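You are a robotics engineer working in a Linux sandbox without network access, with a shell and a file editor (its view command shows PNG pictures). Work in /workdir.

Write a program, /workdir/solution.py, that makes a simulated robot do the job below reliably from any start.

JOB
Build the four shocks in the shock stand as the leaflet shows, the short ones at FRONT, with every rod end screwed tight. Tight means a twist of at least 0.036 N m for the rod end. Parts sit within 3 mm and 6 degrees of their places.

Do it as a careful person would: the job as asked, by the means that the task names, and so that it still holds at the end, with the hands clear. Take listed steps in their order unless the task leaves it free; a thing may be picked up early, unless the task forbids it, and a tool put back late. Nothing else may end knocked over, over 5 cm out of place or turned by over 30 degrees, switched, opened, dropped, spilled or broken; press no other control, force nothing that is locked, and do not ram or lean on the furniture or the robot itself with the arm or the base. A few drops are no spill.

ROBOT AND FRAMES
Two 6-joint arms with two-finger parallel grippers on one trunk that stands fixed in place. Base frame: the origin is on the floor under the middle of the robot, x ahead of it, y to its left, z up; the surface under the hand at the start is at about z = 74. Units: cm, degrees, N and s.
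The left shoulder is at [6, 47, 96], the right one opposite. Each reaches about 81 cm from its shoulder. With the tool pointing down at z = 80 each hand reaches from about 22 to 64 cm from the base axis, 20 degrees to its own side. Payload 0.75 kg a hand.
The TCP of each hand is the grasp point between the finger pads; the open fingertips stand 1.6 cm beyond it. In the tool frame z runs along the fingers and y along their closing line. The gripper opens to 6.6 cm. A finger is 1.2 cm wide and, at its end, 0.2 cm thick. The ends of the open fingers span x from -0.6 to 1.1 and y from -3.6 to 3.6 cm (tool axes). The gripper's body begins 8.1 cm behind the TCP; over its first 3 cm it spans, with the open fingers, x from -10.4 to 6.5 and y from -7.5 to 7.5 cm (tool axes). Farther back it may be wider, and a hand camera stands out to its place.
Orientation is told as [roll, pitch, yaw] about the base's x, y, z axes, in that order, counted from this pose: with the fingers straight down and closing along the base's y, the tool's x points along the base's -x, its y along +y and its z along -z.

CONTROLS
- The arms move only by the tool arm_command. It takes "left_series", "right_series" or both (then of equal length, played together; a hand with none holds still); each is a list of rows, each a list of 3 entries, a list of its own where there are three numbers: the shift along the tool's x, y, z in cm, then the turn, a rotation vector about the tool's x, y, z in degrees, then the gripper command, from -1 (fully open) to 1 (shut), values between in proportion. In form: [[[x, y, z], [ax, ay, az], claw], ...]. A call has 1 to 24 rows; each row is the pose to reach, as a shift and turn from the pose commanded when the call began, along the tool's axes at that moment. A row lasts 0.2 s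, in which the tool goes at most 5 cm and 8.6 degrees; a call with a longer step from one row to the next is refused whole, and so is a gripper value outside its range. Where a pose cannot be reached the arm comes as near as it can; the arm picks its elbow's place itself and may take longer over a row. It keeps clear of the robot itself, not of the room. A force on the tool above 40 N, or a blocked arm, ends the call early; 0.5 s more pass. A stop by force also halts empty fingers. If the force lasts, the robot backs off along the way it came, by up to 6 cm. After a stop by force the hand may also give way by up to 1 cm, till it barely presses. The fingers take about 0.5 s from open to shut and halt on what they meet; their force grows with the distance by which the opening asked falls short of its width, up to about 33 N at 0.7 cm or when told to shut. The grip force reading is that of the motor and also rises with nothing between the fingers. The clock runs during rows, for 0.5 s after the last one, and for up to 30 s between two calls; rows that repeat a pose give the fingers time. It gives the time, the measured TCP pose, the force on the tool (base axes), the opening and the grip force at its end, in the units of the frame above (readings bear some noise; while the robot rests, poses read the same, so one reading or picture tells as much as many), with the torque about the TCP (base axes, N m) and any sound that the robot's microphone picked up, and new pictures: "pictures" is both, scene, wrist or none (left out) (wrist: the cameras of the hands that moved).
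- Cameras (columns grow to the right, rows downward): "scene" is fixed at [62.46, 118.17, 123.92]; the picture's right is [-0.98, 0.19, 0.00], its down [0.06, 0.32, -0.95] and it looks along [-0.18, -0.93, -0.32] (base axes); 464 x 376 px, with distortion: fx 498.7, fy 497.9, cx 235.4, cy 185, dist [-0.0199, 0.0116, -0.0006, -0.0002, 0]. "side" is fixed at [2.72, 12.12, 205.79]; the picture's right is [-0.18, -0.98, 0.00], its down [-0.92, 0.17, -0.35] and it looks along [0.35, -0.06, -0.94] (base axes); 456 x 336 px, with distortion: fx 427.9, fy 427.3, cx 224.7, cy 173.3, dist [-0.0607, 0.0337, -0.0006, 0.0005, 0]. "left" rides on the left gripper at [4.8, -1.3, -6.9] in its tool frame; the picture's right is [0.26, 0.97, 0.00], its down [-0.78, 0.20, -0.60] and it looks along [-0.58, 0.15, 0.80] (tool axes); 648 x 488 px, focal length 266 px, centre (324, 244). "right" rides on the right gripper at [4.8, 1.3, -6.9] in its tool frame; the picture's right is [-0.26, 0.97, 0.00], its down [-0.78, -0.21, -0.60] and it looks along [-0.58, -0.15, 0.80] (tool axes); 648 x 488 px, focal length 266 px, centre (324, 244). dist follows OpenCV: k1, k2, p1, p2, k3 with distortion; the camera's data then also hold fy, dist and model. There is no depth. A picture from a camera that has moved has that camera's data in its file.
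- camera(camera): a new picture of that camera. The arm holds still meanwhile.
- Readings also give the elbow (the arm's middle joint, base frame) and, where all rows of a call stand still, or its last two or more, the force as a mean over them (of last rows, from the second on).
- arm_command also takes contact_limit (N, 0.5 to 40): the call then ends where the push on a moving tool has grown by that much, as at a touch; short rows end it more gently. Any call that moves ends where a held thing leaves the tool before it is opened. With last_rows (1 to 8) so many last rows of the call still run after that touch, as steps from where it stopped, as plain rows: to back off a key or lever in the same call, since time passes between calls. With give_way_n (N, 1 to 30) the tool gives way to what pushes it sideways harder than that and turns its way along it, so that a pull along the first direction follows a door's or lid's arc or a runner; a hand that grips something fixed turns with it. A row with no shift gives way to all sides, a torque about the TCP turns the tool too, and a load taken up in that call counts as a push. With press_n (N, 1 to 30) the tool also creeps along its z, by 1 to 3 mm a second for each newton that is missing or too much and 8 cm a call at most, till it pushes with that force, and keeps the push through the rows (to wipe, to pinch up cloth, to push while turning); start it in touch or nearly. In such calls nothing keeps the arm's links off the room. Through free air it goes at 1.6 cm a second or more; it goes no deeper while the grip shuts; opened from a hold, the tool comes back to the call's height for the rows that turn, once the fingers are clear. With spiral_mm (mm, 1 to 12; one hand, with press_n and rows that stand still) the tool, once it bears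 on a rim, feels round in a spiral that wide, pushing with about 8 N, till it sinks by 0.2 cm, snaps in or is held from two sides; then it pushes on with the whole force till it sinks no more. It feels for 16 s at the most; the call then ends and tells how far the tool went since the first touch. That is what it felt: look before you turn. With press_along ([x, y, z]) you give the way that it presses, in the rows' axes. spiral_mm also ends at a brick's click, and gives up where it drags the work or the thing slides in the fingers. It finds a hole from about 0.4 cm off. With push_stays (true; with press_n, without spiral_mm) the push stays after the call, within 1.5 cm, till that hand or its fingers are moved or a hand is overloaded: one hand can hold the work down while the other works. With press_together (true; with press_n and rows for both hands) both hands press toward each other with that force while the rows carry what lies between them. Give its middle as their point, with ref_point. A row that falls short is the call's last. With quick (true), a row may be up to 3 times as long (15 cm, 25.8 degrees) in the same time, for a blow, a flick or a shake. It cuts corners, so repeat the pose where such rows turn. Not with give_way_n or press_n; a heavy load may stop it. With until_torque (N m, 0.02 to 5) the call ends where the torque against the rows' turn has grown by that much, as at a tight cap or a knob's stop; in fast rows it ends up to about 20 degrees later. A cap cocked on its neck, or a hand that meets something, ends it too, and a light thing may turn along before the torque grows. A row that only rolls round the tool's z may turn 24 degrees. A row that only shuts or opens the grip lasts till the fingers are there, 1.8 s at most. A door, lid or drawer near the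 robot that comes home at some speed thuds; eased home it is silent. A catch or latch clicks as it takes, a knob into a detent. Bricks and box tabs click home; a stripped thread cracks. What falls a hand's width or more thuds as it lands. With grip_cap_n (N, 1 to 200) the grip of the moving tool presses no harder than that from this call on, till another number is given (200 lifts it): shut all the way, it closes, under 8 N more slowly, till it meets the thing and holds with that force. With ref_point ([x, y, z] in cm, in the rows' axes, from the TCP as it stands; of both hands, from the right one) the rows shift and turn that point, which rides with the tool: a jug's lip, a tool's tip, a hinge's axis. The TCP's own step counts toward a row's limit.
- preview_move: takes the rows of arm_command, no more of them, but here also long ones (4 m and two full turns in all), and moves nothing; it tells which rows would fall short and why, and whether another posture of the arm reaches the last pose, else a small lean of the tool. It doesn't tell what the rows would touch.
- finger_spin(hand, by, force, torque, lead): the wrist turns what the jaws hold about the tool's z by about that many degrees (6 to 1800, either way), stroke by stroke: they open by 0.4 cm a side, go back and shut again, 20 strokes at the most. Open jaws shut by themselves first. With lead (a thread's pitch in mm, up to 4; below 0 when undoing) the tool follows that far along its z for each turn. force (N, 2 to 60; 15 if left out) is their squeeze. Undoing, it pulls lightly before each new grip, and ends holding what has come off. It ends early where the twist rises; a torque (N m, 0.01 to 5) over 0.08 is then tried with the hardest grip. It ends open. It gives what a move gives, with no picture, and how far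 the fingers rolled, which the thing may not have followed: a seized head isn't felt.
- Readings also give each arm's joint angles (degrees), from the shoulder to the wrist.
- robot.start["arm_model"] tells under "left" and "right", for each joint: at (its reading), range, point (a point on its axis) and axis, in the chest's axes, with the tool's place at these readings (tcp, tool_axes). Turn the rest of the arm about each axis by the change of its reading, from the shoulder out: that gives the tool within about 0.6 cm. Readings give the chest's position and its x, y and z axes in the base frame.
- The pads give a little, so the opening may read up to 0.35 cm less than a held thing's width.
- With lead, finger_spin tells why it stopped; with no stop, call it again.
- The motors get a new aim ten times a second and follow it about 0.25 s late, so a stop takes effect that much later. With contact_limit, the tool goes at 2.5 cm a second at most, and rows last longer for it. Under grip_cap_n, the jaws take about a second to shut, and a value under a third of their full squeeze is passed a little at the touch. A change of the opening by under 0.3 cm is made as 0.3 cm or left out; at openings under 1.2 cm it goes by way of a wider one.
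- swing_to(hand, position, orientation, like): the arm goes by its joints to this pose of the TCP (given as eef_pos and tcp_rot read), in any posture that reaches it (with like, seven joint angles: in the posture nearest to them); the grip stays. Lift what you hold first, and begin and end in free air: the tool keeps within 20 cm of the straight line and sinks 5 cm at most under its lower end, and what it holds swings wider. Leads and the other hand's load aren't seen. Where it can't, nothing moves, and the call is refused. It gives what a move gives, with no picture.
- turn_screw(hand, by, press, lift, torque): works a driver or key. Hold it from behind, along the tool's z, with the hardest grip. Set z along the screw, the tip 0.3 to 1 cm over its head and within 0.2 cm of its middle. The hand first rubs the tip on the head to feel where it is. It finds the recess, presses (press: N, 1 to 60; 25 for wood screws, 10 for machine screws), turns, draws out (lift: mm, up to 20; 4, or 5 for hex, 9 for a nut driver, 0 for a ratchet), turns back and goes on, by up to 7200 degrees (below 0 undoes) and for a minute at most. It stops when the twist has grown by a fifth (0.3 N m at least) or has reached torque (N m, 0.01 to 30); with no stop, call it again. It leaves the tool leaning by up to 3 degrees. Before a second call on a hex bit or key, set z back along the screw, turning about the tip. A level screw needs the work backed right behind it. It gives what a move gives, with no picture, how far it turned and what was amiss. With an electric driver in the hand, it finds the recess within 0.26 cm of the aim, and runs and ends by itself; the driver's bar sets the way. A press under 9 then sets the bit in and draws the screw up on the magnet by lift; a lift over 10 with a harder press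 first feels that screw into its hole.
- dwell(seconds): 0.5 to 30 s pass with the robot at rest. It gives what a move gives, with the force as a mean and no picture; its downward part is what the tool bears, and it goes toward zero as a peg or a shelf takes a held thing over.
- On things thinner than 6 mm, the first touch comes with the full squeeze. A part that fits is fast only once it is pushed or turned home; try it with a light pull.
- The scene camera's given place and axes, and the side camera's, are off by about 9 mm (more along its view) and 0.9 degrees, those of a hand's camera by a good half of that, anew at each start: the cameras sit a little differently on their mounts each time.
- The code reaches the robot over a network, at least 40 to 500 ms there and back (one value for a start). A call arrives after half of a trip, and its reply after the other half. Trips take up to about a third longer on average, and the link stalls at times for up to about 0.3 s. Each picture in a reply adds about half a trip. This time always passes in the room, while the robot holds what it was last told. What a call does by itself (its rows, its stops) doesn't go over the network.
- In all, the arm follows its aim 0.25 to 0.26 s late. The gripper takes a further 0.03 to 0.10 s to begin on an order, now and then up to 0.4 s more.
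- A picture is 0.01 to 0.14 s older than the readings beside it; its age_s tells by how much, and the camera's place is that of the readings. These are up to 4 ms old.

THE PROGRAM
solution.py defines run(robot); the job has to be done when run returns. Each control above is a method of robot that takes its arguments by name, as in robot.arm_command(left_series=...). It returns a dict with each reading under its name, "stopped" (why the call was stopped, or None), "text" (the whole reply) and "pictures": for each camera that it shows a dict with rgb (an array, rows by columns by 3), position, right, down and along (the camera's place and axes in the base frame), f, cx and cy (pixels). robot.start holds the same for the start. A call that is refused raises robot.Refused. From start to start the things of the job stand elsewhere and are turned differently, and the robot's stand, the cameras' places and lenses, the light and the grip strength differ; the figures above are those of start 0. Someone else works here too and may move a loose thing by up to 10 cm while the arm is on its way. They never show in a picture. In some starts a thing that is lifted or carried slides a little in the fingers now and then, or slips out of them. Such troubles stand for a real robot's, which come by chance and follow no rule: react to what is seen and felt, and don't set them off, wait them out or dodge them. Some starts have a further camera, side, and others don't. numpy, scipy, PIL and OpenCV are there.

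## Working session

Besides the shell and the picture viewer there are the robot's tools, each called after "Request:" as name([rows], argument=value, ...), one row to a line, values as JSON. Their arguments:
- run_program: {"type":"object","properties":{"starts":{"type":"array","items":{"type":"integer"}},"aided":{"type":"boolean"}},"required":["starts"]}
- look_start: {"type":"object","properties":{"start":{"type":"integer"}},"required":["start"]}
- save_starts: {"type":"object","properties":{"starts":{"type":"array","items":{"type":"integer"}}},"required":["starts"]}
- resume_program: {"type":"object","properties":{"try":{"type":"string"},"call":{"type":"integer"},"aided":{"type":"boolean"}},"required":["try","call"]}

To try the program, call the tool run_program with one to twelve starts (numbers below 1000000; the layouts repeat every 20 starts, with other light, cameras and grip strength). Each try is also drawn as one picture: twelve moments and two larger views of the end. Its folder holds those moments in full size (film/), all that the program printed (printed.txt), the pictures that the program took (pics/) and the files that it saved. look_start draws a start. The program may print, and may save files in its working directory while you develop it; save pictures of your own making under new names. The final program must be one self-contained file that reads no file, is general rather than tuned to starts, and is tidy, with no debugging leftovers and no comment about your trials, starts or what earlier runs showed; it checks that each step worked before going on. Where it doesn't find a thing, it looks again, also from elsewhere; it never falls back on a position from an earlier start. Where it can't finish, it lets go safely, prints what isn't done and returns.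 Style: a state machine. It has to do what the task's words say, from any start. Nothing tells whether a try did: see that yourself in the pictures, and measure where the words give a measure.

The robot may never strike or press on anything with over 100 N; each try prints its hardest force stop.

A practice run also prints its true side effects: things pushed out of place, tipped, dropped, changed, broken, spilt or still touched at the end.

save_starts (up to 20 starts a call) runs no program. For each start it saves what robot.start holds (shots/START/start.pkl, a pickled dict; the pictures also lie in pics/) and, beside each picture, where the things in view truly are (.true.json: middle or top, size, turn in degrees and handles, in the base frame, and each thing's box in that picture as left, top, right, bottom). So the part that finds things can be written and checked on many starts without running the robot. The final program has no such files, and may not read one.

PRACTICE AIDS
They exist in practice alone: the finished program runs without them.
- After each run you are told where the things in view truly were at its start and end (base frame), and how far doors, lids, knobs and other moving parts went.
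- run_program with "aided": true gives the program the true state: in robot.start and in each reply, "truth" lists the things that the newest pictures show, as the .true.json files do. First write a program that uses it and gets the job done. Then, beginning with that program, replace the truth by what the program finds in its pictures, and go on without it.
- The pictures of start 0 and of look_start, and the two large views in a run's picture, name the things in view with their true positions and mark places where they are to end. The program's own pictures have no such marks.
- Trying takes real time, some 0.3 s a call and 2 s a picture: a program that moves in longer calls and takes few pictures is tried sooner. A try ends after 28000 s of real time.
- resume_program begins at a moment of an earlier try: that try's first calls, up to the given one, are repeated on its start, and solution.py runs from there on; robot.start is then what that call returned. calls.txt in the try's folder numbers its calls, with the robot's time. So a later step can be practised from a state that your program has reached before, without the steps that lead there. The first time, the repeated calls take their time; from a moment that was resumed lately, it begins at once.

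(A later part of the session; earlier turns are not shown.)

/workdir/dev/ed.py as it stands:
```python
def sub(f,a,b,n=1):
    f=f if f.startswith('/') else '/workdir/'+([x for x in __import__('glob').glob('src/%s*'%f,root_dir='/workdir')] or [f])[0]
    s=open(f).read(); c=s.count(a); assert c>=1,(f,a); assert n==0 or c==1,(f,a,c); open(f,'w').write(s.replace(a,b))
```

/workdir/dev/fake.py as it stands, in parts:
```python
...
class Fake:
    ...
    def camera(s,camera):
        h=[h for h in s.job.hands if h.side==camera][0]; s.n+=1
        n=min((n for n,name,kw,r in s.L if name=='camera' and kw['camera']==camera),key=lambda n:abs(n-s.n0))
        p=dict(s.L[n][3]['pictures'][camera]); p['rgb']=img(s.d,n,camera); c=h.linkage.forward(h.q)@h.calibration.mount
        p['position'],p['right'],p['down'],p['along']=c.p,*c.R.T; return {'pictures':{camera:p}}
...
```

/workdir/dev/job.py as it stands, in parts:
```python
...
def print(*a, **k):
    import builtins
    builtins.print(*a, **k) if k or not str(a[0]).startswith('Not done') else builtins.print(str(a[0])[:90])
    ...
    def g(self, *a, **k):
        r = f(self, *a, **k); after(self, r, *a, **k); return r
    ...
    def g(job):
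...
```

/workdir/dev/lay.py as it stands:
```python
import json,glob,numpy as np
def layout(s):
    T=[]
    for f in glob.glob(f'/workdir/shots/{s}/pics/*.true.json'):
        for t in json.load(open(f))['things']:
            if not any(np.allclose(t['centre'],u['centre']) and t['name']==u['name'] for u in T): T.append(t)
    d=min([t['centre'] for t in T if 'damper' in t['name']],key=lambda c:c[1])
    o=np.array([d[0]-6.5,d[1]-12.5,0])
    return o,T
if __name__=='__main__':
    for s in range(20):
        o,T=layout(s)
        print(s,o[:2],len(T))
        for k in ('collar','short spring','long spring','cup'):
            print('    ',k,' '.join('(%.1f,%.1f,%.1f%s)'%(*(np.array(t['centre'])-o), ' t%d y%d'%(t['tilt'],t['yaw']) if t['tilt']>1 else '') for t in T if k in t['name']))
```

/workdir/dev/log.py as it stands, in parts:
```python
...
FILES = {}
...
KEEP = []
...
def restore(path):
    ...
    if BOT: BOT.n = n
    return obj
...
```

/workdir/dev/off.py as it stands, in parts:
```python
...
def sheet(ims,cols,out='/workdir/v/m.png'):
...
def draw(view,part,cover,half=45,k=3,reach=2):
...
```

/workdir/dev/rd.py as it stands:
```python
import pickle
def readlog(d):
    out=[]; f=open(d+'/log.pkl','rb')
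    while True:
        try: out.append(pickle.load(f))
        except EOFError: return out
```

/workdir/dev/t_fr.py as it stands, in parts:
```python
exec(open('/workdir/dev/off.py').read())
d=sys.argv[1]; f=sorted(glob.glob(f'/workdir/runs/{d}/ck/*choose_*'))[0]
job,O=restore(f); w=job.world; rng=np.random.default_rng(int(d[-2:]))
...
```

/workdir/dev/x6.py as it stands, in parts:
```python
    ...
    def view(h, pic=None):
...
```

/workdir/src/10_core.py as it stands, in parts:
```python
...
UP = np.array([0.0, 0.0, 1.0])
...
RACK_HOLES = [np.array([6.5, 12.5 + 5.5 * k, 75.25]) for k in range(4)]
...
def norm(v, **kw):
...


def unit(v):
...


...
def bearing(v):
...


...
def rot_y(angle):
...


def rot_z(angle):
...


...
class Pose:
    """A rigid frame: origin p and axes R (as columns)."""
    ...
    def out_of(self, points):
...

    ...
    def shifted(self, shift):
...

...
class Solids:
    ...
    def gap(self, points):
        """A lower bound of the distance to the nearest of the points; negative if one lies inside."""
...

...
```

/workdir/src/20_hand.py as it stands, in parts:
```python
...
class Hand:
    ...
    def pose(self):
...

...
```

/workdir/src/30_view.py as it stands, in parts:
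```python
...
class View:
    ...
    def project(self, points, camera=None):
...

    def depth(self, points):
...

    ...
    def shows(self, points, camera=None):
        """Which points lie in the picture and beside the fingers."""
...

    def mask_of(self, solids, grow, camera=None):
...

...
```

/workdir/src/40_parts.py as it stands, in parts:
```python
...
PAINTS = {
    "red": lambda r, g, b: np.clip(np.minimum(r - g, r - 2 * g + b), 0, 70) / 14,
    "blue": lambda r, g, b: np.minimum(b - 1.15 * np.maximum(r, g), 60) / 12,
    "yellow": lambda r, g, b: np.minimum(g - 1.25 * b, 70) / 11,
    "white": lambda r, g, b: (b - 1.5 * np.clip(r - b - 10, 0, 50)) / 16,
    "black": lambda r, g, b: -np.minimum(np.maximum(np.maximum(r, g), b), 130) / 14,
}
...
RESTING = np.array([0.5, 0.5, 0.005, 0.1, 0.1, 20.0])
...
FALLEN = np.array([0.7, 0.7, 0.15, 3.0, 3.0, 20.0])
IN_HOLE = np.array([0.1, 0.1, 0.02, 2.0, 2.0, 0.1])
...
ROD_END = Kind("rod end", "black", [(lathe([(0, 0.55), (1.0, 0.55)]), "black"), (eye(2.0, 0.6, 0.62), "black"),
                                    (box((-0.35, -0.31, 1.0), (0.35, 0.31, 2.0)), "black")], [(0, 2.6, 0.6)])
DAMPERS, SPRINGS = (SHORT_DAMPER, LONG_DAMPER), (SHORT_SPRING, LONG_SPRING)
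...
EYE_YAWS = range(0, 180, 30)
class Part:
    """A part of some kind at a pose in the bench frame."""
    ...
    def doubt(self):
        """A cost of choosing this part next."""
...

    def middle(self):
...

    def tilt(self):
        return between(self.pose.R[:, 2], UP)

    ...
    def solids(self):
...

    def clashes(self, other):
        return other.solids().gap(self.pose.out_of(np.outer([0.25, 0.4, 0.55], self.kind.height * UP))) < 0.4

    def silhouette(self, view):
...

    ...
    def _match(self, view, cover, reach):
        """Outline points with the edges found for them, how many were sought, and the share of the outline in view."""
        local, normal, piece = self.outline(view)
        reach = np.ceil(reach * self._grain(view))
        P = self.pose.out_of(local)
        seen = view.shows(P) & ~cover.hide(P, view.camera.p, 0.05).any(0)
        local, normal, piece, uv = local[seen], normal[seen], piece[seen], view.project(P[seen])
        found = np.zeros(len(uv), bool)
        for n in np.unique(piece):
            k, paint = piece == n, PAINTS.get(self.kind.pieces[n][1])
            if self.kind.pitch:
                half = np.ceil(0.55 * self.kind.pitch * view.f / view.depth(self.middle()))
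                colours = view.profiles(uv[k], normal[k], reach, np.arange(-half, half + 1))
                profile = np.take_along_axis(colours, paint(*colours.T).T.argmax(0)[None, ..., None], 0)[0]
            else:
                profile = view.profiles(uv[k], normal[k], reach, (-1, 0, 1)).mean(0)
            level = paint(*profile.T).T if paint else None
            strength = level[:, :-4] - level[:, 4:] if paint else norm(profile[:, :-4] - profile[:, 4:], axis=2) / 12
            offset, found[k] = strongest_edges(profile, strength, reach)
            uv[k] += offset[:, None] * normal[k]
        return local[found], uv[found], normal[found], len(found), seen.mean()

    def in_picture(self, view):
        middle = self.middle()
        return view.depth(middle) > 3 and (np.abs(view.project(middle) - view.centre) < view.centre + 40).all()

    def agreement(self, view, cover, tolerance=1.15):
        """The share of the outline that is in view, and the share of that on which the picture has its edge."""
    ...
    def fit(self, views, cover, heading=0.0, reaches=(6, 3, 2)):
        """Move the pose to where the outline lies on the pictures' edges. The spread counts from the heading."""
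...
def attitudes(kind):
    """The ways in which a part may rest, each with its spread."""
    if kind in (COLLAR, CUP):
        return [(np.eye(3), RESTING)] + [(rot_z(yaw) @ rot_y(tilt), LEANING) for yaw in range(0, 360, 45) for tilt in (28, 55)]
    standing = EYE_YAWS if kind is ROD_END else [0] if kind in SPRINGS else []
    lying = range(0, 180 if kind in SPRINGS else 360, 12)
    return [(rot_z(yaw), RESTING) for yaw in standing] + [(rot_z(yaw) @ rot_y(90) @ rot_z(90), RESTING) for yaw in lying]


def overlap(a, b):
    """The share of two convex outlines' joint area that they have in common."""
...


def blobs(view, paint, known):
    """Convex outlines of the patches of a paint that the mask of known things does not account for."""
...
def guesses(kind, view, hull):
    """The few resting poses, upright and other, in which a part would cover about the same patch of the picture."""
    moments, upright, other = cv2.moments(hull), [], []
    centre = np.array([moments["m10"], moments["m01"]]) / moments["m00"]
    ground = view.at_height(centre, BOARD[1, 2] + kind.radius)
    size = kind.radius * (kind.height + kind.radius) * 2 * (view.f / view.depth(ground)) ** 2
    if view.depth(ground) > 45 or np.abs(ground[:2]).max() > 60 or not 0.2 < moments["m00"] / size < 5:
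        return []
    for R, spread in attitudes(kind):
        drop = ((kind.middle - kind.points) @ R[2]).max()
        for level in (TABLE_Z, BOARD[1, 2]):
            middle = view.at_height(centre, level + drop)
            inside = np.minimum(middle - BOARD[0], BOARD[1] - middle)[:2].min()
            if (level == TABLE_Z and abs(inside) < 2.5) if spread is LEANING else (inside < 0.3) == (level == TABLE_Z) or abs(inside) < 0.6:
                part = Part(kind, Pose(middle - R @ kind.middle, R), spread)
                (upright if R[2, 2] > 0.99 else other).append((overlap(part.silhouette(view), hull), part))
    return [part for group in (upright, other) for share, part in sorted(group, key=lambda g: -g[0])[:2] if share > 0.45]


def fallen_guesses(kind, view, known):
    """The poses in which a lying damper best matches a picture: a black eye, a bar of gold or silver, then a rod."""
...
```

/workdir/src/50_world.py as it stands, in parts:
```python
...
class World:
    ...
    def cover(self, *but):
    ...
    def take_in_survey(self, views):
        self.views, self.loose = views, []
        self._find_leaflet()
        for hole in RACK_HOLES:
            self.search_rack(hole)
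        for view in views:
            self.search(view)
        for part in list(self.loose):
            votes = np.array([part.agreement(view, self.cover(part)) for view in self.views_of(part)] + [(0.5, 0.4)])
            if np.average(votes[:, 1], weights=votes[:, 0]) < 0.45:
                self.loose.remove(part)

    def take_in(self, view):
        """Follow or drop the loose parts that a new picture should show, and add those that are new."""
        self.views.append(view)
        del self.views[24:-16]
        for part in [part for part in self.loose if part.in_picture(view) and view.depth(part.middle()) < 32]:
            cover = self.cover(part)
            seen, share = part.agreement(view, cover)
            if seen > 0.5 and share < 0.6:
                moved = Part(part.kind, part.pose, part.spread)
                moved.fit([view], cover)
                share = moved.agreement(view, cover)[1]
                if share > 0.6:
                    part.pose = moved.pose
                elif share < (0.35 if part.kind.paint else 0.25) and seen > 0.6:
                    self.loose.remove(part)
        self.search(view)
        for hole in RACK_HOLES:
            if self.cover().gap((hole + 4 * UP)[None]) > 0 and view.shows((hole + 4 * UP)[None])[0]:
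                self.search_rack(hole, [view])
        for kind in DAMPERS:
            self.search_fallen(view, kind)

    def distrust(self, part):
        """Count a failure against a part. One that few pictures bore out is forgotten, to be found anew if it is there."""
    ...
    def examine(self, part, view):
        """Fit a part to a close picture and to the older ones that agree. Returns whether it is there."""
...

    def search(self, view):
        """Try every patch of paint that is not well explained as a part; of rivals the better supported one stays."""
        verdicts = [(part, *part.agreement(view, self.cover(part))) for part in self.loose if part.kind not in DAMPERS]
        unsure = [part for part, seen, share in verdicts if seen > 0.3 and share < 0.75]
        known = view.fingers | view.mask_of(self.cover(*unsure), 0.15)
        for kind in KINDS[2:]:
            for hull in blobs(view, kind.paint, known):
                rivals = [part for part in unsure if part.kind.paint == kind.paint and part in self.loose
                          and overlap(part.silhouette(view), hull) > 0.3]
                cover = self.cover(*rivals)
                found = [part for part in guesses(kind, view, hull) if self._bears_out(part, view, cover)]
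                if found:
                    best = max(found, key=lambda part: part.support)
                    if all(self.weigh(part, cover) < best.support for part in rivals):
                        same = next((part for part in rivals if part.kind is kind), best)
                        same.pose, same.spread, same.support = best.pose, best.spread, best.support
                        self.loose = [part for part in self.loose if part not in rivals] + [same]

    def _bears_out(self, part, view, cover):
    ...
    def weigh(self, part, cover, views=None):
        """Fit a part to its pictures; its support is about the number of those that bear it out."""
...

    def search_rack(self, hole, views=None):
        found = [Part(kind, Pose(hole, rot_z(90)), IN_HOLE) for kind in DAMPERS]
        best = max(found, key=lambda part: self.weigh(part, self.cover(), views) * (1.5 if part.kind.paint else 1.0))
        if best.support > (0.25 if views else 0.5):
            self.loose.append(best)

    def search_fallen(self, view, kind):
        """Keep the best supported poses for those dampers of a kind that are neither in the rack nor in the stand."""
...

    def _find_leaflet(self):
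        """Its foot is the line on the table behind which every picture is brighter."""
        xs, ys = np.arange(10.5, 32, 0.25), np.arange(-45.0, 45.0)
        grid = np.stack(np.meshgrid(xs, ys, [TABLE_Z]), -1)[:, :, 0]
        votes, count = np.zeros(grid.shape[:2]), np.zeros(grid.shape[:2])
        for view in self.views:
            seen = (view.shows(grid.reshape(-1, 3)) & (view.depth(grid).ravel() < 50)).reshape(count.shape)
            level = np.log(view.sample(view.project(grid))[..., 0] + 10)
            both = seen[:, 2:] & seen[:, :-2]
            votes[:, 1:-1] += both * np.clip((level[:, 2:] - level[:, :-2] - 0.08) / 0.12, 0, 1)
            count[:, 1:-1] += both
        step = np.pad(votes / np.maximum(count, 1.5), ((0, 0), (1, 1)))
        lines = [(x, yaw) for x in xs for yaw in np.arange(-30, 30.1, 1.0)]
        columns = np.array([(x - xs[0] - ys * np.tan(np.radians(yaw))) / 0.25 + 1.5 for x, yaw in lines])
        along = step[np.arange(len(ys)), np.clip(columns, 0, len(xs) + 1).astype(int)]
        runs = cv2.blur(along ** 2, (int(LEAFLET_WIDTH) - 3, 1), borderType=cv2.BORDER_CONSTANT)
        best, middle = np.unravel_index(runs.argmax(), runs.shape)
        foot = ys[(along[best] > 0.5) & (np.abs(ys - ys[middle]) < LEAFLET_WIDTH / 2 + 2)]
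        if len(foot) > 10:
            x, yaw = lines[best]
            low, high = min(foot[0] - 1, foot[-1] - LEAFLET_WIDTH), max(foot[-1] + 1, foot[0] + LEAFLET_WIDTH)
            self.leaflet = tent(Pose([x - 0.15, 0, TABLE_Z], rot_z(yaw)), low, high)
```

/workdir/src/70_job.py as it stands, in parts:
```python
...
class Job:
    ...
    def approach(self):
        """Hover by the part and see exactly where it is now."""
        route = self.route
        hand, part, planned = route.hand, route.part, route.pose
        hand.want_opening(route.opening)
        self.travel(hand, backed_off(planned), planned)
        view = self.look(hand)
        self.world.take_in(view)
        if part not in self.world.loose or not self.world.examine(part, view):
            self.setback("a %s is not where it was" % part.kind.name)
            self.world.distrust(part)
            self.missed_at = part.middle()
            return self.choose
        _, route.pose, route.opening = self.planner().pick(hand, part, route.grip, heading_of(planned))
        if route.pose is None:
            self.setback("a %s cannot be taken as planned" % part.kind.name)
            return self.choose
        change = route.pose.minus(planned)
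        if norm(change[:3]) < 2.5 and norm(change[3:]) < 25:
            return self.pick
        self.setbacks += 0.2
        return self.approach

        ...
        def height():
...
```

View /workdir/v/m.png

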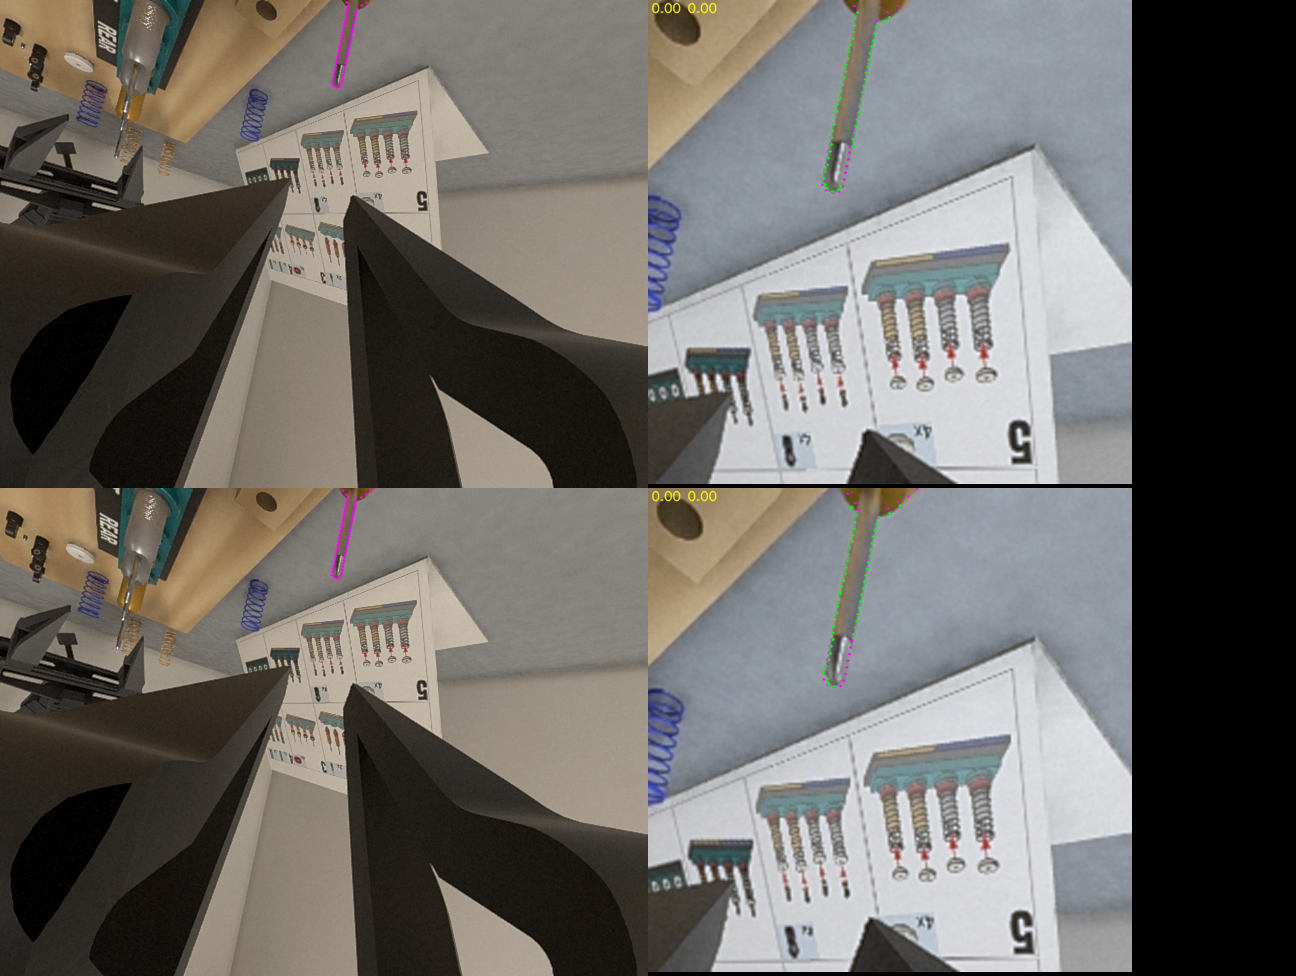

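```bash
cd /workdir && sed -n 240,420p runs/021_start76/log.txt | grep -E "ROUTE|examine|SETBACK|loose" | cut -c1-220 | uniq -f2 | head -20; python3 - <<'E'
exec(open('/workdir/dev/off.py').read())
for f in sorted(glob.glob('/workdir/runs/021_start76/ck/*searched*'))[::9]:
    job,O=restore(f); w=job.world; v=w.views[-1]; KEEP.clear()
    print(f[-17:-13],[(p.kind.name,p.middle(),round(p.support,1),p.failures) for p in w.loose if p.kind in DAMPERS or abs(p.middle()[0]-6.5)<3 and p.middle()[1]>10], [round(w.cover().gap((h+4*UP)[None]),1) for h in RACK_HOLES], v.shows((RACK_HOLES[2]+4*UP)[None]))
E
```

```text
[136 321]    loose [] TRUE []
[148 359]    loose ['cup [-15.87  33.64  74.86] t39 y22 s0.6'] TRUE []
[202 524]    loose ['cup [-15.87  33.64  74.86] t39 y22 s0.6', 'rod end [-15.61   9.61  74.6 ] t90 y31 s0.5'] TRUE []
0122 [('long damper', array([ 6.5 , 23.52, 81.2 ]), np.float64(0.6), 0)] [2.7, 2.7, -0.9, 2.7] [ True]
0150 [('short damper', array([ 6.56, 23.55, 80.43]), np.float64(0.3), 0)] [2.7, 2.7, -0.9, 2.7] [False]
0168 [('short damper', array([ 6.56, 23.55, 80.43]), np.float64(0.3), 0)] [2.7, 2.7, -0.9, 2.7] [False]
0189 [('short damper', array([ 6.53, 23.54, 80.43]), np.float64(0.3), 0)] [2.7, 2.7, -0.9, 2.7] [False]
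0209 [('short damper', array([ 6.53, 23.54, 80.43]), np.float64(0.3), 0)] [2.7, 2.7, -0.9, 2.7] [False]
0230 [('short damper', array([ 6.52, 23.48, 80.43]), np.float64(0.3), 0)] [2.7, 2.7, -0.9, 2.7] [False]
0251 [('short damper', array([ 6.52, 23.48, 80.43]), np.float64(0.3), 0)] [2.7, 2.7, -0.9, 2.7] [False]
```

```bash
cd /workdir && python3 - <<'E'
exec(open('dev/ed.py').read())
sub('40','''        middle = self.middle()
        return view.depth(middle) > 3 and (np.abs(view.project(middle) - view.centre) < view.centre + 40).all()
''','''        axis = self.along([0, 0.5, 1])
        return view.depth(axis[1]) > 3 and (np.abs(view.project(axis) - view.centre) < view.centre + 15).all(1).any()
''')
sub('40','''    def tilt(self):''','''    def along(self, shares):
        """Points on its axis, at shares of its height."""
        return self.pose.out_of(np.outer(shares, self.kind.height * UP))

    def tilt(self):''')
sub('40','other.solids().gap(self.pose.out_of(np.outer([0.25, 0.4, 0.55], self.kind.height * UP))) < 0.4','other.solids().gap(self.along([0.25, 0.4, 0.55])) < 0.4')
s=open('src/50_world.py').read()
i=s.index('    def search_rack(self, hole, views=None):'); j=s.index('    def _find_leaflet(self):')
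s=s[:i]+'''    def search_dampers(self, views):
        """Keep the best supported poses, in the rack or fallen over, for the dampers that are missing or in doubt."""
        unsure = [part for part in self.loose if part.kind in DAMPERS and (part.spread is FALLEN or part.support < 1)]
        wanted = [kind for kind in DAMPERS for _ in range(2 - sum(
            part.kind is kind and part not in unsure for part in self.loose + self.mounted))]
        cover = self.cover(*unsure, *[part for part in self.loose if part.support < 0.8])
        trials = [Part(part.kind, part.pose, part.spread) for part in unsure]
        for kind in set(wanted):
            trials += [Part(kind, Pose(hole, rot_z(90)), IN_HOLE) for hole in RACK_HOLES if cover.gap((hole + 4 * UP)[None]) > 0]
            trials += self._fallen(kind, views[-1], cover)
        for trial in trials:
            self.weigh(trial, cover, views[-1:] + [view for view in views[:-1] if view.depth(trial.middle()) < 40])
        kept = []
        # Silver has no colour to check, so its outline fits a gold damper in part.
        for part in sorted(unsure + trials, key=lambda part: -part.support * (1.5 if part.kind.paint else 1.0)):
            if part.support > 0.4 and part.kind in wanted and not any(map(part.clashes, kept)):
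                same = next((old for old in unsure if old.kind is part.kind and old.clashes(part) and old not in kept), part)
                same.pose, same.spread, same.support = part.pose, part.spread, part.support
                kept.append(same)
                wanted.remove(part.kind)
        self.loose = [part for part in self.loose if part not in unsure and (part.support > 1 or not any(map(part.clashes, kept)))] + kept

    def _fallen(self, kind, view, cover):
        """The few poses of a fallen damper that suit a picture best; propped up on something, it is nearer to the camera."""
        trials = list(fallen_guesses(kind, view, view.fingers | view.mask_of(cover + self.leaflet, 0.1)))
        for trial in trials:
            trial.fit([view], cover)
        trials.sort(key=lambda trial: -np.prod(np.power(trial.agreement(view, cover), [0.5, 1])))
        return [Part(kind, trial.pose.shifted(rise * unit(view.camera.p - trial.middle())), FALLEN)
                for trial in trials[:3] for rise in (0.0, 0.8, 1.6)]

'''+s[j:]
open('src/50_world.py','w').write(s)
sub('50','''        for hole in RACK_HOLES:
            self.search_rack(hole)
''','''        self.search_dampers(views)
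''')
sub('50','''        for hole in RACK_HOLES:
            if self.cover().gap((hole + 4 * UP)[None]) > 0 and view.shows((hole + 4 * UP)[None])[0]:
                self.search_rack(hole, [view])
        for kind in DAMPERS:
            self.search_fallen(view, kind)
''','''        self.search_dampers(self.views[-14:])
''')
sub('70','''            self.world.distrust(part)
            self.missed_at = part.middle()
''','''            self.world.distrust(part)
            hand.mishaps.append(planned)
            self.missed_at = part.middle()
''')
E
cat > dev/t_black.py <<'E'
exec(open('/workdir/dev/off.py').read())
S=[]
for d in sorted(glob.glob('/workdir/runs/01[89]_*')+glob.glob('/workdir/runs/021_*')):
    for f in sorted(glob.glob(d+'/ck/*examine*'))[-9:]:
        part,views,cover=restore(f)
        if part.kind is ROD_END: S.append((d[-2:],f[-16:-12],part,views[0],cover))
for clip in (130,110,95,85):
    PAINTS['black']=lambda r,g,b:-np.minimum(np.maximum(np.maximum(r,g),b),clip)/14
    o=[]
    for d,n,part,v,cover in S:
        p=Part(ROD_END,part.pose,part.spread); p.fit([v],cover); o.append(p.agreement(v,cover)[1])
    o=np.array(o); up=np.array([s[2].tilt()<10 and not (s[0]=='74' and int(s[1])>640) for s in S]); bad=np.array([s[0]=='74' and int(s[1])>640 for s in S])
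    print(clip,'upright',np.percentile(o[up],[0,10,50]),'lying',o[~up&~bad],'wrong',o[bad])
E
python3 dev/t_black.py
```

```text
130 upright [0.63 0.72 0.88] lying [0.99 0.96 0.98] wrong [0.76 0.7  0.66 0.75 0.64 0.69]
110 upright [0.54 0.69 0.84] lying [0.99 0.96 0.98] wrong [0.76 0.69 0.66 0.75 0.64 0.65]
95 upright [0.48 0.65 0.8 ] lying [0.98 0.95 0.98] wrong [0.76 0.65 0.67 0.74 0.65 0.62]
85 upright [0.46 0.63 0.75] lying [0.96 0.9  0.96] wrong [0.77 0.64 0.67 0.71 0.59 0.6 ]
```

```bash
cd /workdir && python3 - <<'E'
exec(open('dev/ed.py').read())
sub('40','''    standing = EYE_YAWS if kind is ROD_END else [0] if kind in SPRINGS else []
    lying = range(0, 180 if kind in SPRINGS else 360, 12)
    return [(rot_z(yaw), RESTING) for yaw in standing] + [(rot_z(yaw) @ rot_y(90) @ rot_z(90), RESTING) for yaw in lying]
''','''    standing, yaws, rolls = (EYE_YAWS, range(0, 360, 12), (0, 90)) if kind is ROD_END else ([0], range(0, 180, 12), [0])
    lying = [rot_z(yaw) @ rot_y(90) @ rot_z(roll) for yaw in yaws for roll in rolls]
    return [(R, RESTING) for R in [rot_z(yaw) for yaw in standing] + lying]
''')
sub('40','''    return [part for group in (upright, other) for share, part in sorted(group, key=lambda g: -g[0])[:2] if share > 0.45]
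''','''    groups = (upright, 2), (other, 6 if kind is ROD_END else 2)
    return [part for group, most in groups for share, part in sorted(group, key=lambda g: -g[0])[:most] if share > 0.45]
''')
sub('50','''    def take_in(self, view):
        """Follow or drop the loose parts that a new picture should show, and add those that are new."""''','''    def take_in(self, view, target=None):
        """Follow or drop the loose parts that a new picture should show, and add those that are new."""''')
sub('50','''        self.search(view)
        self.search_dampers(self.views[-14:])''','''        self.search(view, target)
        self.search_dampers(self.views[-14:])''')
sub('50','''    def search(self, view):
        """Try every patch of paint that is not well explained as a part; of rivals the better supported one stays."""''','''    def search(self, view, target=None):
        """Try every patch of paint that is not well explained as a part; of rivals the better supported one stays.
        The target, which is about to be taken, has to be explained better than the rest."""''')
sub('50','if seen > 0.3 and share < 0.75]','if seen > 0.3 and share < (0.9 if part is target else 0.75)]')
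sub('70','''        self.world.take_in(view)
        if part not in''','''        self.world.take_in(view, part)
        if part not in''')
E
cat > dev/t_app.py <<'E'
# replay approach (take_in + examine) from logged checkpoints
exec(open('/workdir/dev/off.py').read())
ims=[]; want=sys.argv[1]
for a in sys.argv[2:]:
    d,lo,hi=(a.split(':')+['0','9999'])[:3]
    ch=sorted(glob.glob(f'/workdir/runs/{d}/ck/*choose_*'))
    for f in sorted(glob.glob(f'/workdir/runs/{d}/ck/*examine*')):
        n=int(f[-16:-12])
        if not int(lo)<=n<=int(hi): continue
        KEEP.clear(); FILES.clear()
        old,views,cover=restore(f); v=views[0]
        if want not in old.kind.name: continue
        job,O=restore([c for c in ch if int(c[-16:-12])<n][-1]); w=job.world; t0=time.time(); n0=len(w.loose)
        part=min((p for p in w.loose if p.kind is old.kind),key=lambda p:norm(p.middle()-old.middle())); t1=part.tilt()
        w.take_in(v,part); ok=part in w.loose and w.examine(part,v); e=norm(part.middle()-old.middle())
        if e>.15 or not ok or len(w.loose)!=n0 or part.tilt()>10:
            print(d[-2:],n,ok,part.kind.name,'tilt %.0f->%.0f (log %.0f) moved %.2f'%(t1,part.tilt(),old.tilt(),e),np.array(part.agreement(v,w.cover(part))),n0,len(w.loose),'%.1fs'%(time.time()-t0))
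            z=draw(v,part,w.cover(part),45,2); cv2.putText(z.im,'%s %d'%(d[-2:],n),(3,175),0,.4,(255,255,0),1); ims.append(z)
if ims: sheet(ims[:48],8)
E
time python3 dev/t_app.py rod 021_start74 021_start73 021_start77 019_start61 019_start64 019_start66 019_start67; python3 dev/t_app.py damper 021_start76:0:121 021_start73
```

```text
74 678 True rod end tilt 90->90 (log 90) moved 0.00 [1.   0.64] 1 1 0.4s
77 691 True rod end tilt 90->90 (log 90) moved 0.00 [1.   0.99] 1 1 0.4s
77 705 True rod end tilt 90->90 (log 90) moved 0.00 [1.   0.96] 1 1 0.1s
77 719 True rod end tilt 90->90 (log 90) moved 0.00 [1.   0.98] 1 1 0.1s
real	0m43.131s
user	0m42.951s
sys	0m0.264s
```

```bash
cd /workdir && cat > /tmp/t.py <<'E'
exec(open('/workdir/dev/off.py').read())
ims=[]
for n,c in ((650,646),(678,676),(796,794)):
    old,views,cover=restore('/workdir/runs/021_start74/ck/%04d_examine.pkl'%n); v=views[0]
    job,O=restore('/workdir/runs/021_start74/ck/%04d_choose_.pkl'%c); w=job.world; w.views.append(v)
    known=v.fingers|v.mask_of(cover,.15)
    for hull in blobs(v,'black',known):
        if overlap(old.silhouette(v),hull)<.2: continue
        for g in guesses(ROD_END,v,hull):
            z0=draw(v,g,cover,40,2); ok=w._bears_out(g,v,cover); z=draw(v,g,cover,40,2); z.hull(hull[:,0],(0,0,255)); ims.append(z)
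            print(n,ok,'tilt %.0f yaw %.0f roll %.1f'%(g.tilt(),bearing(g.pose.R[:,2]),g.pose.R[2,0]),np.array(g.agreement(v,cover)),'%.2f'%g.support)
sheet(ims,8)
E
python3 /tmp/t.py
```

```text
650 False tilt 0 yaw -16 roll -0.0 [1.   0.42] 0.00
650 True tilt 0 yaw -48 roll -0.0 [1.  0.6] 0.55
650 False tilt 90 yaw 61 roll -1.0 [1.   0.59] 0.46
650 False tilt 90 yaw 59 roll -0.0 [1.   0.46] 0.00
650 False tilt 90 yaw -118 roll -1.0 [1.   0.51] 0.50
650 False tilt 90 yaw -126 roll -0.0 [1.  0.5] 0.50
650 False tilt 90 yaw 59 roll -1.0 [1.   0.43] 0.00
650 False tilt 90 yaw 54 roll 0.0 [1.   0.47] 0.00
678 False tilt 0 yaw 26 roll -0.0 [1.   0.49] 1.00
678 False tilt 0 yaw 151 roll 0.0 [1.  0.5] 0.00
678 False tilt 90 yaw 62 roll -1.0 [1.   0.55] 1.14
678 False tilt 90 yaw 61 roll 0.0 [1.   0.44] 0.00
678 False tilt 90 yaw -119 roll -1.0 [1.  0.5] 0.66
678 False tilt 90 yaw -126 roll -0.0 [1.   0.52] 0.67
678 False tilt 90 yaw 55 roll -1.0 [1.   0.46] 0.00
678 False tilt 90 yaw 55 roll -0.0 [1.   0.36] 0.00
796 True tilt 0 yaw 163 roll 0.0 [1.   0.69] 0.49
796 True tilt 0 yaw 149 roll 0.0 [1.   0.69] 0.49
796 True tilt 90 yaw 64 roll -1.0 [1.   0.66] 0.37
796 False tilt 90 yaw 66 roll -0.0 [1.   0.52] 0.17
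796 False tilt 90 yaw -127 roll -1.0 [1.   0.53] 0.19
796 False tilt 90 yaw -110 roll 0.0 [1.   0.63] 0.32
796 False tilt 90 yaw 64 roll -1.0 [1.   0.65] 0.35
796 False tilt 90 yaw 70 roll -0.0 [1.   0.55] 0.22
```

View /workdir/v/m.png

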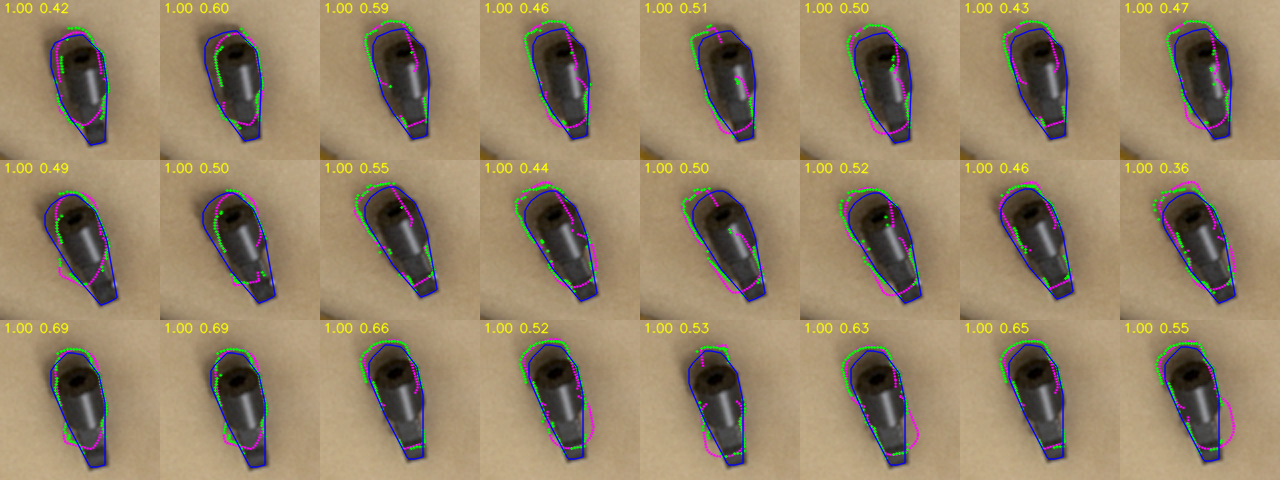

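```bash
cd /workdir && python3 - <<'E'
exec(open('dev/ed.py').read())
sub('/workdir/dev/t_black.py','for clip in (130,110,95,85):','for clip in (0,1,1.5,2.5):')
sub('/workdir/dev/t_black.py','np.maximum(np.maximum(r,g),b),clip)/14','np.maximum(np.maximum(r,g),b)+clip*np.maximum(r-b-8,0),130)/14')
E
python3 dev/t_black.py; python3 - <<'E'
exec(open('/workdir/dev/ed.py').read())
sub('40','''"black": lambda r, g, b: -np.minimum(np.maximum(np.maximum(r, g), b), 130) / 14,''','''"black": lambda r, g, b: -np.minimum(np.maximum(g, b) + 2.2 * np.maximum(r - b - 6, 0), 130) / 14,''')
E
python3 /tmp/t.py; cat dev/t_find.py
```

```text
0 upright [0.63 0.72 0.88] lying [0.99 0.96 0.98] wrong [0.76 0.7  0.66 0.75 0.64 0.69]
1 upright [0.47 0.62 0.78] lying [0.98 0.95 0.98] wrong [0.77 0.67 0.66 0.73 0.64 0.63]
1.5 upright [0.45 0.53 0.69] lying [0.93 0.89 0.98] wrong [0.79 0.69 0.66 0.76 0.64 0.62]
2.5 upright [0.34 0.42 0.53] lying [0.81 0.83 0.95] wrong [0.76 0.64 0.67 0.74 0.6  0.59]
650 True tilt 0 yaw 178 roll 0.0 [1.   0.62] 0.63
650 True tilt 0 yaw -20 roll -0.0 [1.  0.8] 0.84
650 True tilt 90 yaw 52 roll -1.0 [1.   0.83] 1.17
650 False tilt 90 yaw 44 roll 0.0 [1.   0.47] 0.00
650 False tilt 90 yaw -133 roll -1.0 [1.  0.5] 0.00
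650 True tilt 90 yaw -137 roll -0.0 [1.   0.61] 0.56
650 False tilt 90 yaw 57 roll -1.0 [1.   0.37] 0.00
650 False tilt 90 yaw 61 roll -0.0 [1.   0.28] 0.00
678 False tilt 0 yaw 86 roll -0.0 [1.   0.53] 1.50
678 False tilt 0 yaw 120 roll 0.0 [1.   0.54] 1.50
678 False tilt 90 yaw 52 roll -1.0 [1.   0.57] 1.49
678 False tilt 90 yaw 63 roll -0.0 [1.   0.45] 0.38
678 False tilt 90 yaw -118 roll -1.0 [1.  0.5] 0.00
678 False tilt 90 yaw -121 roll 0.0 [1.   0.57] 1.19
678 True tilt 90 yaw 51 roll -1.0 [1.   0.91] 3.45
678 False tilt 90 yaw 42 roll 0.0 [1.   0.49] 0.00
796 True tilt 0 yaw 128 roll 0.0 [1.   0.62] 0.36
796 False tilt 0 yaw 141 roll 0.0 [1.   0.61] 0.35
796 True tilt 90 yaw 61 roll -1.0 [1.   0.67] 0.38
796 False tilt 90 yaw 69 roll -0.0 [1.   0.57] 0.25
796 False tilt 90 yaw -116 roll -1.0 [1.   0.42] 0.00
796 False tilt 90 yaw -114 roll -0.0 [1.   0.49] 0.00
796 True tilt 90 yaw 61 roll -1.0 [1.   0.67] 0.38
796 False tilt 90 yaw 70 roll -0.0 [1.   0.57] 0.24
exec(open('/workdir/dev/off.py').read())
def report(W,s,verbose=True):
    o,T=layout(s%20); used=set(); out=[]
    for t in T:
        if 'damper' in t['name']: continue
        c=np.array(t['centre'])-o
        m=[p for p in W.loose if p.kind.name in t['name'] and norm(p.middle()-c)<1.5]
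        if not m: out.append('MISS %s %s t%d'%(t['name'],c,t['tilt'])); continue
        p=m[0]; used.add(id(p)); e=p.middle()-c; E.append(np.r_[KINDS.index(p.kind),e])
        if norm(e)>.25 or abs(p.tilt()-t['tilt'])>4: out.append('OFF %s %s e %s tilt %.0f/%.0f sup %.1f'%(t['name'],c,e,p.tilt(),t['tilt'],p.support))
    for p in W.loose:
        if id(p) not in used and p.kind not in DAMPERS and not (p.kind is ROD_END and p.tilt()<1 and abs(p.middle()[0]+11.5)<.1): out.append('extra %s %s t%.0f y%.0f sup %.1f'%(p.kind.name,p.middle(),p.tilt(),bearing(p.pose.R[:,0]),p.support))
    print(s); [print('    ',x) for x in out]
E=[]; ims=[]
if __name__=='__main__':
  for d in sorted(glob.glob('/workdir/runs/010_*')):
    s=int(d.split('start')[1])
    if len(sys.argv)>1 and str(s) not in sys.argv[1:]: continue
    L,R,views=ck(os.path.basename(d)); W=World(); t0=time.time()
    W.take_in_survey([v for v in views if v.located])
    v=W.views[2]; z=Zoom(np.clip(v.rgb*v.gain,0,255),(0,0,648,488),.72,.8); c=W.leaflet.corners[0]; z.line(v.project(c[[0,1,3,2]]),closed=True); z.text(str(s)); ims.append(z)
    print([(p.kind.name[:2],round(p.support,1),round(p.tilt(),1)) for p in W.loose if p.kind in DAMPERS], c[:2,:2].ravel())
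    print('%.1f s'%(time.time()-t0),end=' '); report(W,s)
  E=np.array(E); sheet(ims,4)
  for k in range(2,6): print(KINDS[k].name,E[E[:,0]==k,1:].mean(0),E[E[:,0]==k,1:].std(0))
```

View /workdir/v/m.png

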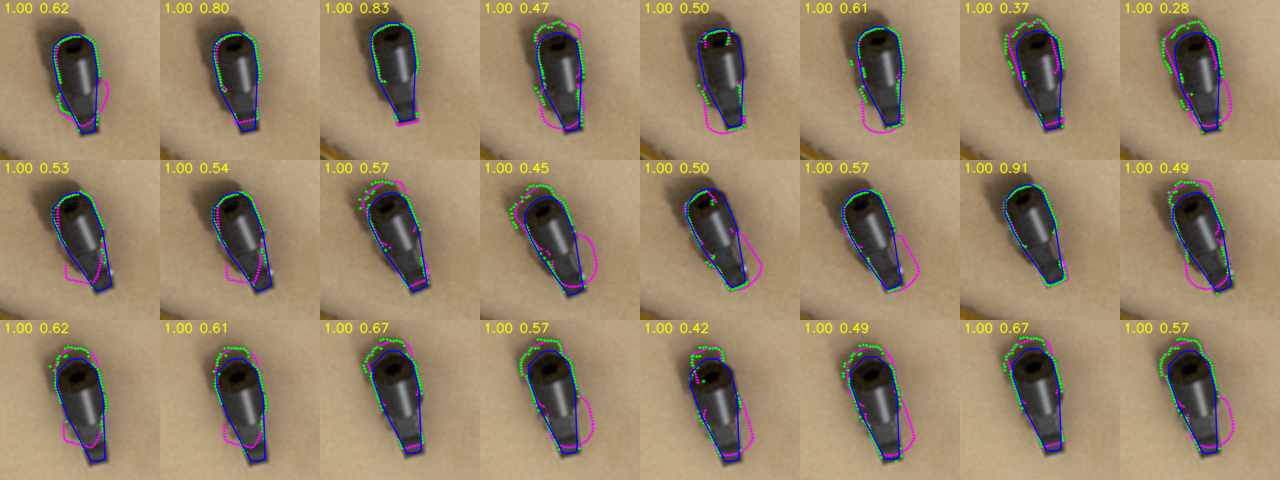

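```bash
cd /workdir && python3 - <<'E'
exec(open('/workdir/dev/ed.py').read())
sub('40','''"black": lambda r, g, b: -np.minimum(np.maximum(g, b) + 2.2 * np.maximum(r - b - 6, 0), 130) / 14,''','''"black": lambda r, g, b: -np.minimum(np.maximum(np.maximum(r, g), b), 130) / 14,
    "black, not brown": lambda r, g, b: -np.minimum(np.maximum(g, b) + 2.2 * np.maximum(r - b - 6, 0), 130) / 14,''')
sub('40','''            k, paint = piece == n, PAINTS.get(self.kind.pieces[n][1])
''','''            k, paint = piece == n, PAINTS.get(self.kind.pieces[n][1])
            if self.kind is ROD_END and self.tilt() > 60:
                # Lying, it has a deep shadow beside it.
                paint = PAINTS["black, not brown"]
''')
E
python3 /tmp/t.py | grep True; python3 dev/t_app.py rod 021_start74:600:900 021_start77:600:900
```

```text
650 True tilt 0 yaw -48 roll -0.0 [1.  0.6] 0.55
650 True tilt 90 yaw 52 roll -1.0 [1.   0.83] 1.17
796 True tilt 0 yaw 163 roll 0.0 [1.   0.69] 0.49
796 True tilt 0 yaw 149 roll 0.0 [1.   0.69] 0.49
796 True tilt 90 yaw 61 roll -1.0 [1.   0.66] 0.37
796 True tilt 90 yaw 61 roll -1.0 [1.   0.68] 0.39
74 650 True rod end tilt 90->90 (log 0) moved 1.03 [1.   0.83] 1 1 0.3s
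74 652 True rod end tilt 0->90 (log 0) moved 1.03 [1.   0.87] 1 1 0.4s
74 668 True rod end tilt 0->90 (log 0) moved 1.03 [1.   0.84] 1 1 0.5s
74 678 True rod end tilt 90->90 (log 90) moved 0.02 [1.   0.64] 1 1 0.4s
77 691 True rod end tilt 90->90 (log 90) moved 0.00 [1.   0.89] 1 1 0.4s
77 705 True rod end tilt 90->90 (log 90) moved 0.00 [1.   0.87] 1 1 0.3s
77 719 True rod end tilt 90->90 (log 90) moved 0.00 [1.   0.96] 1 1 0.1s
```

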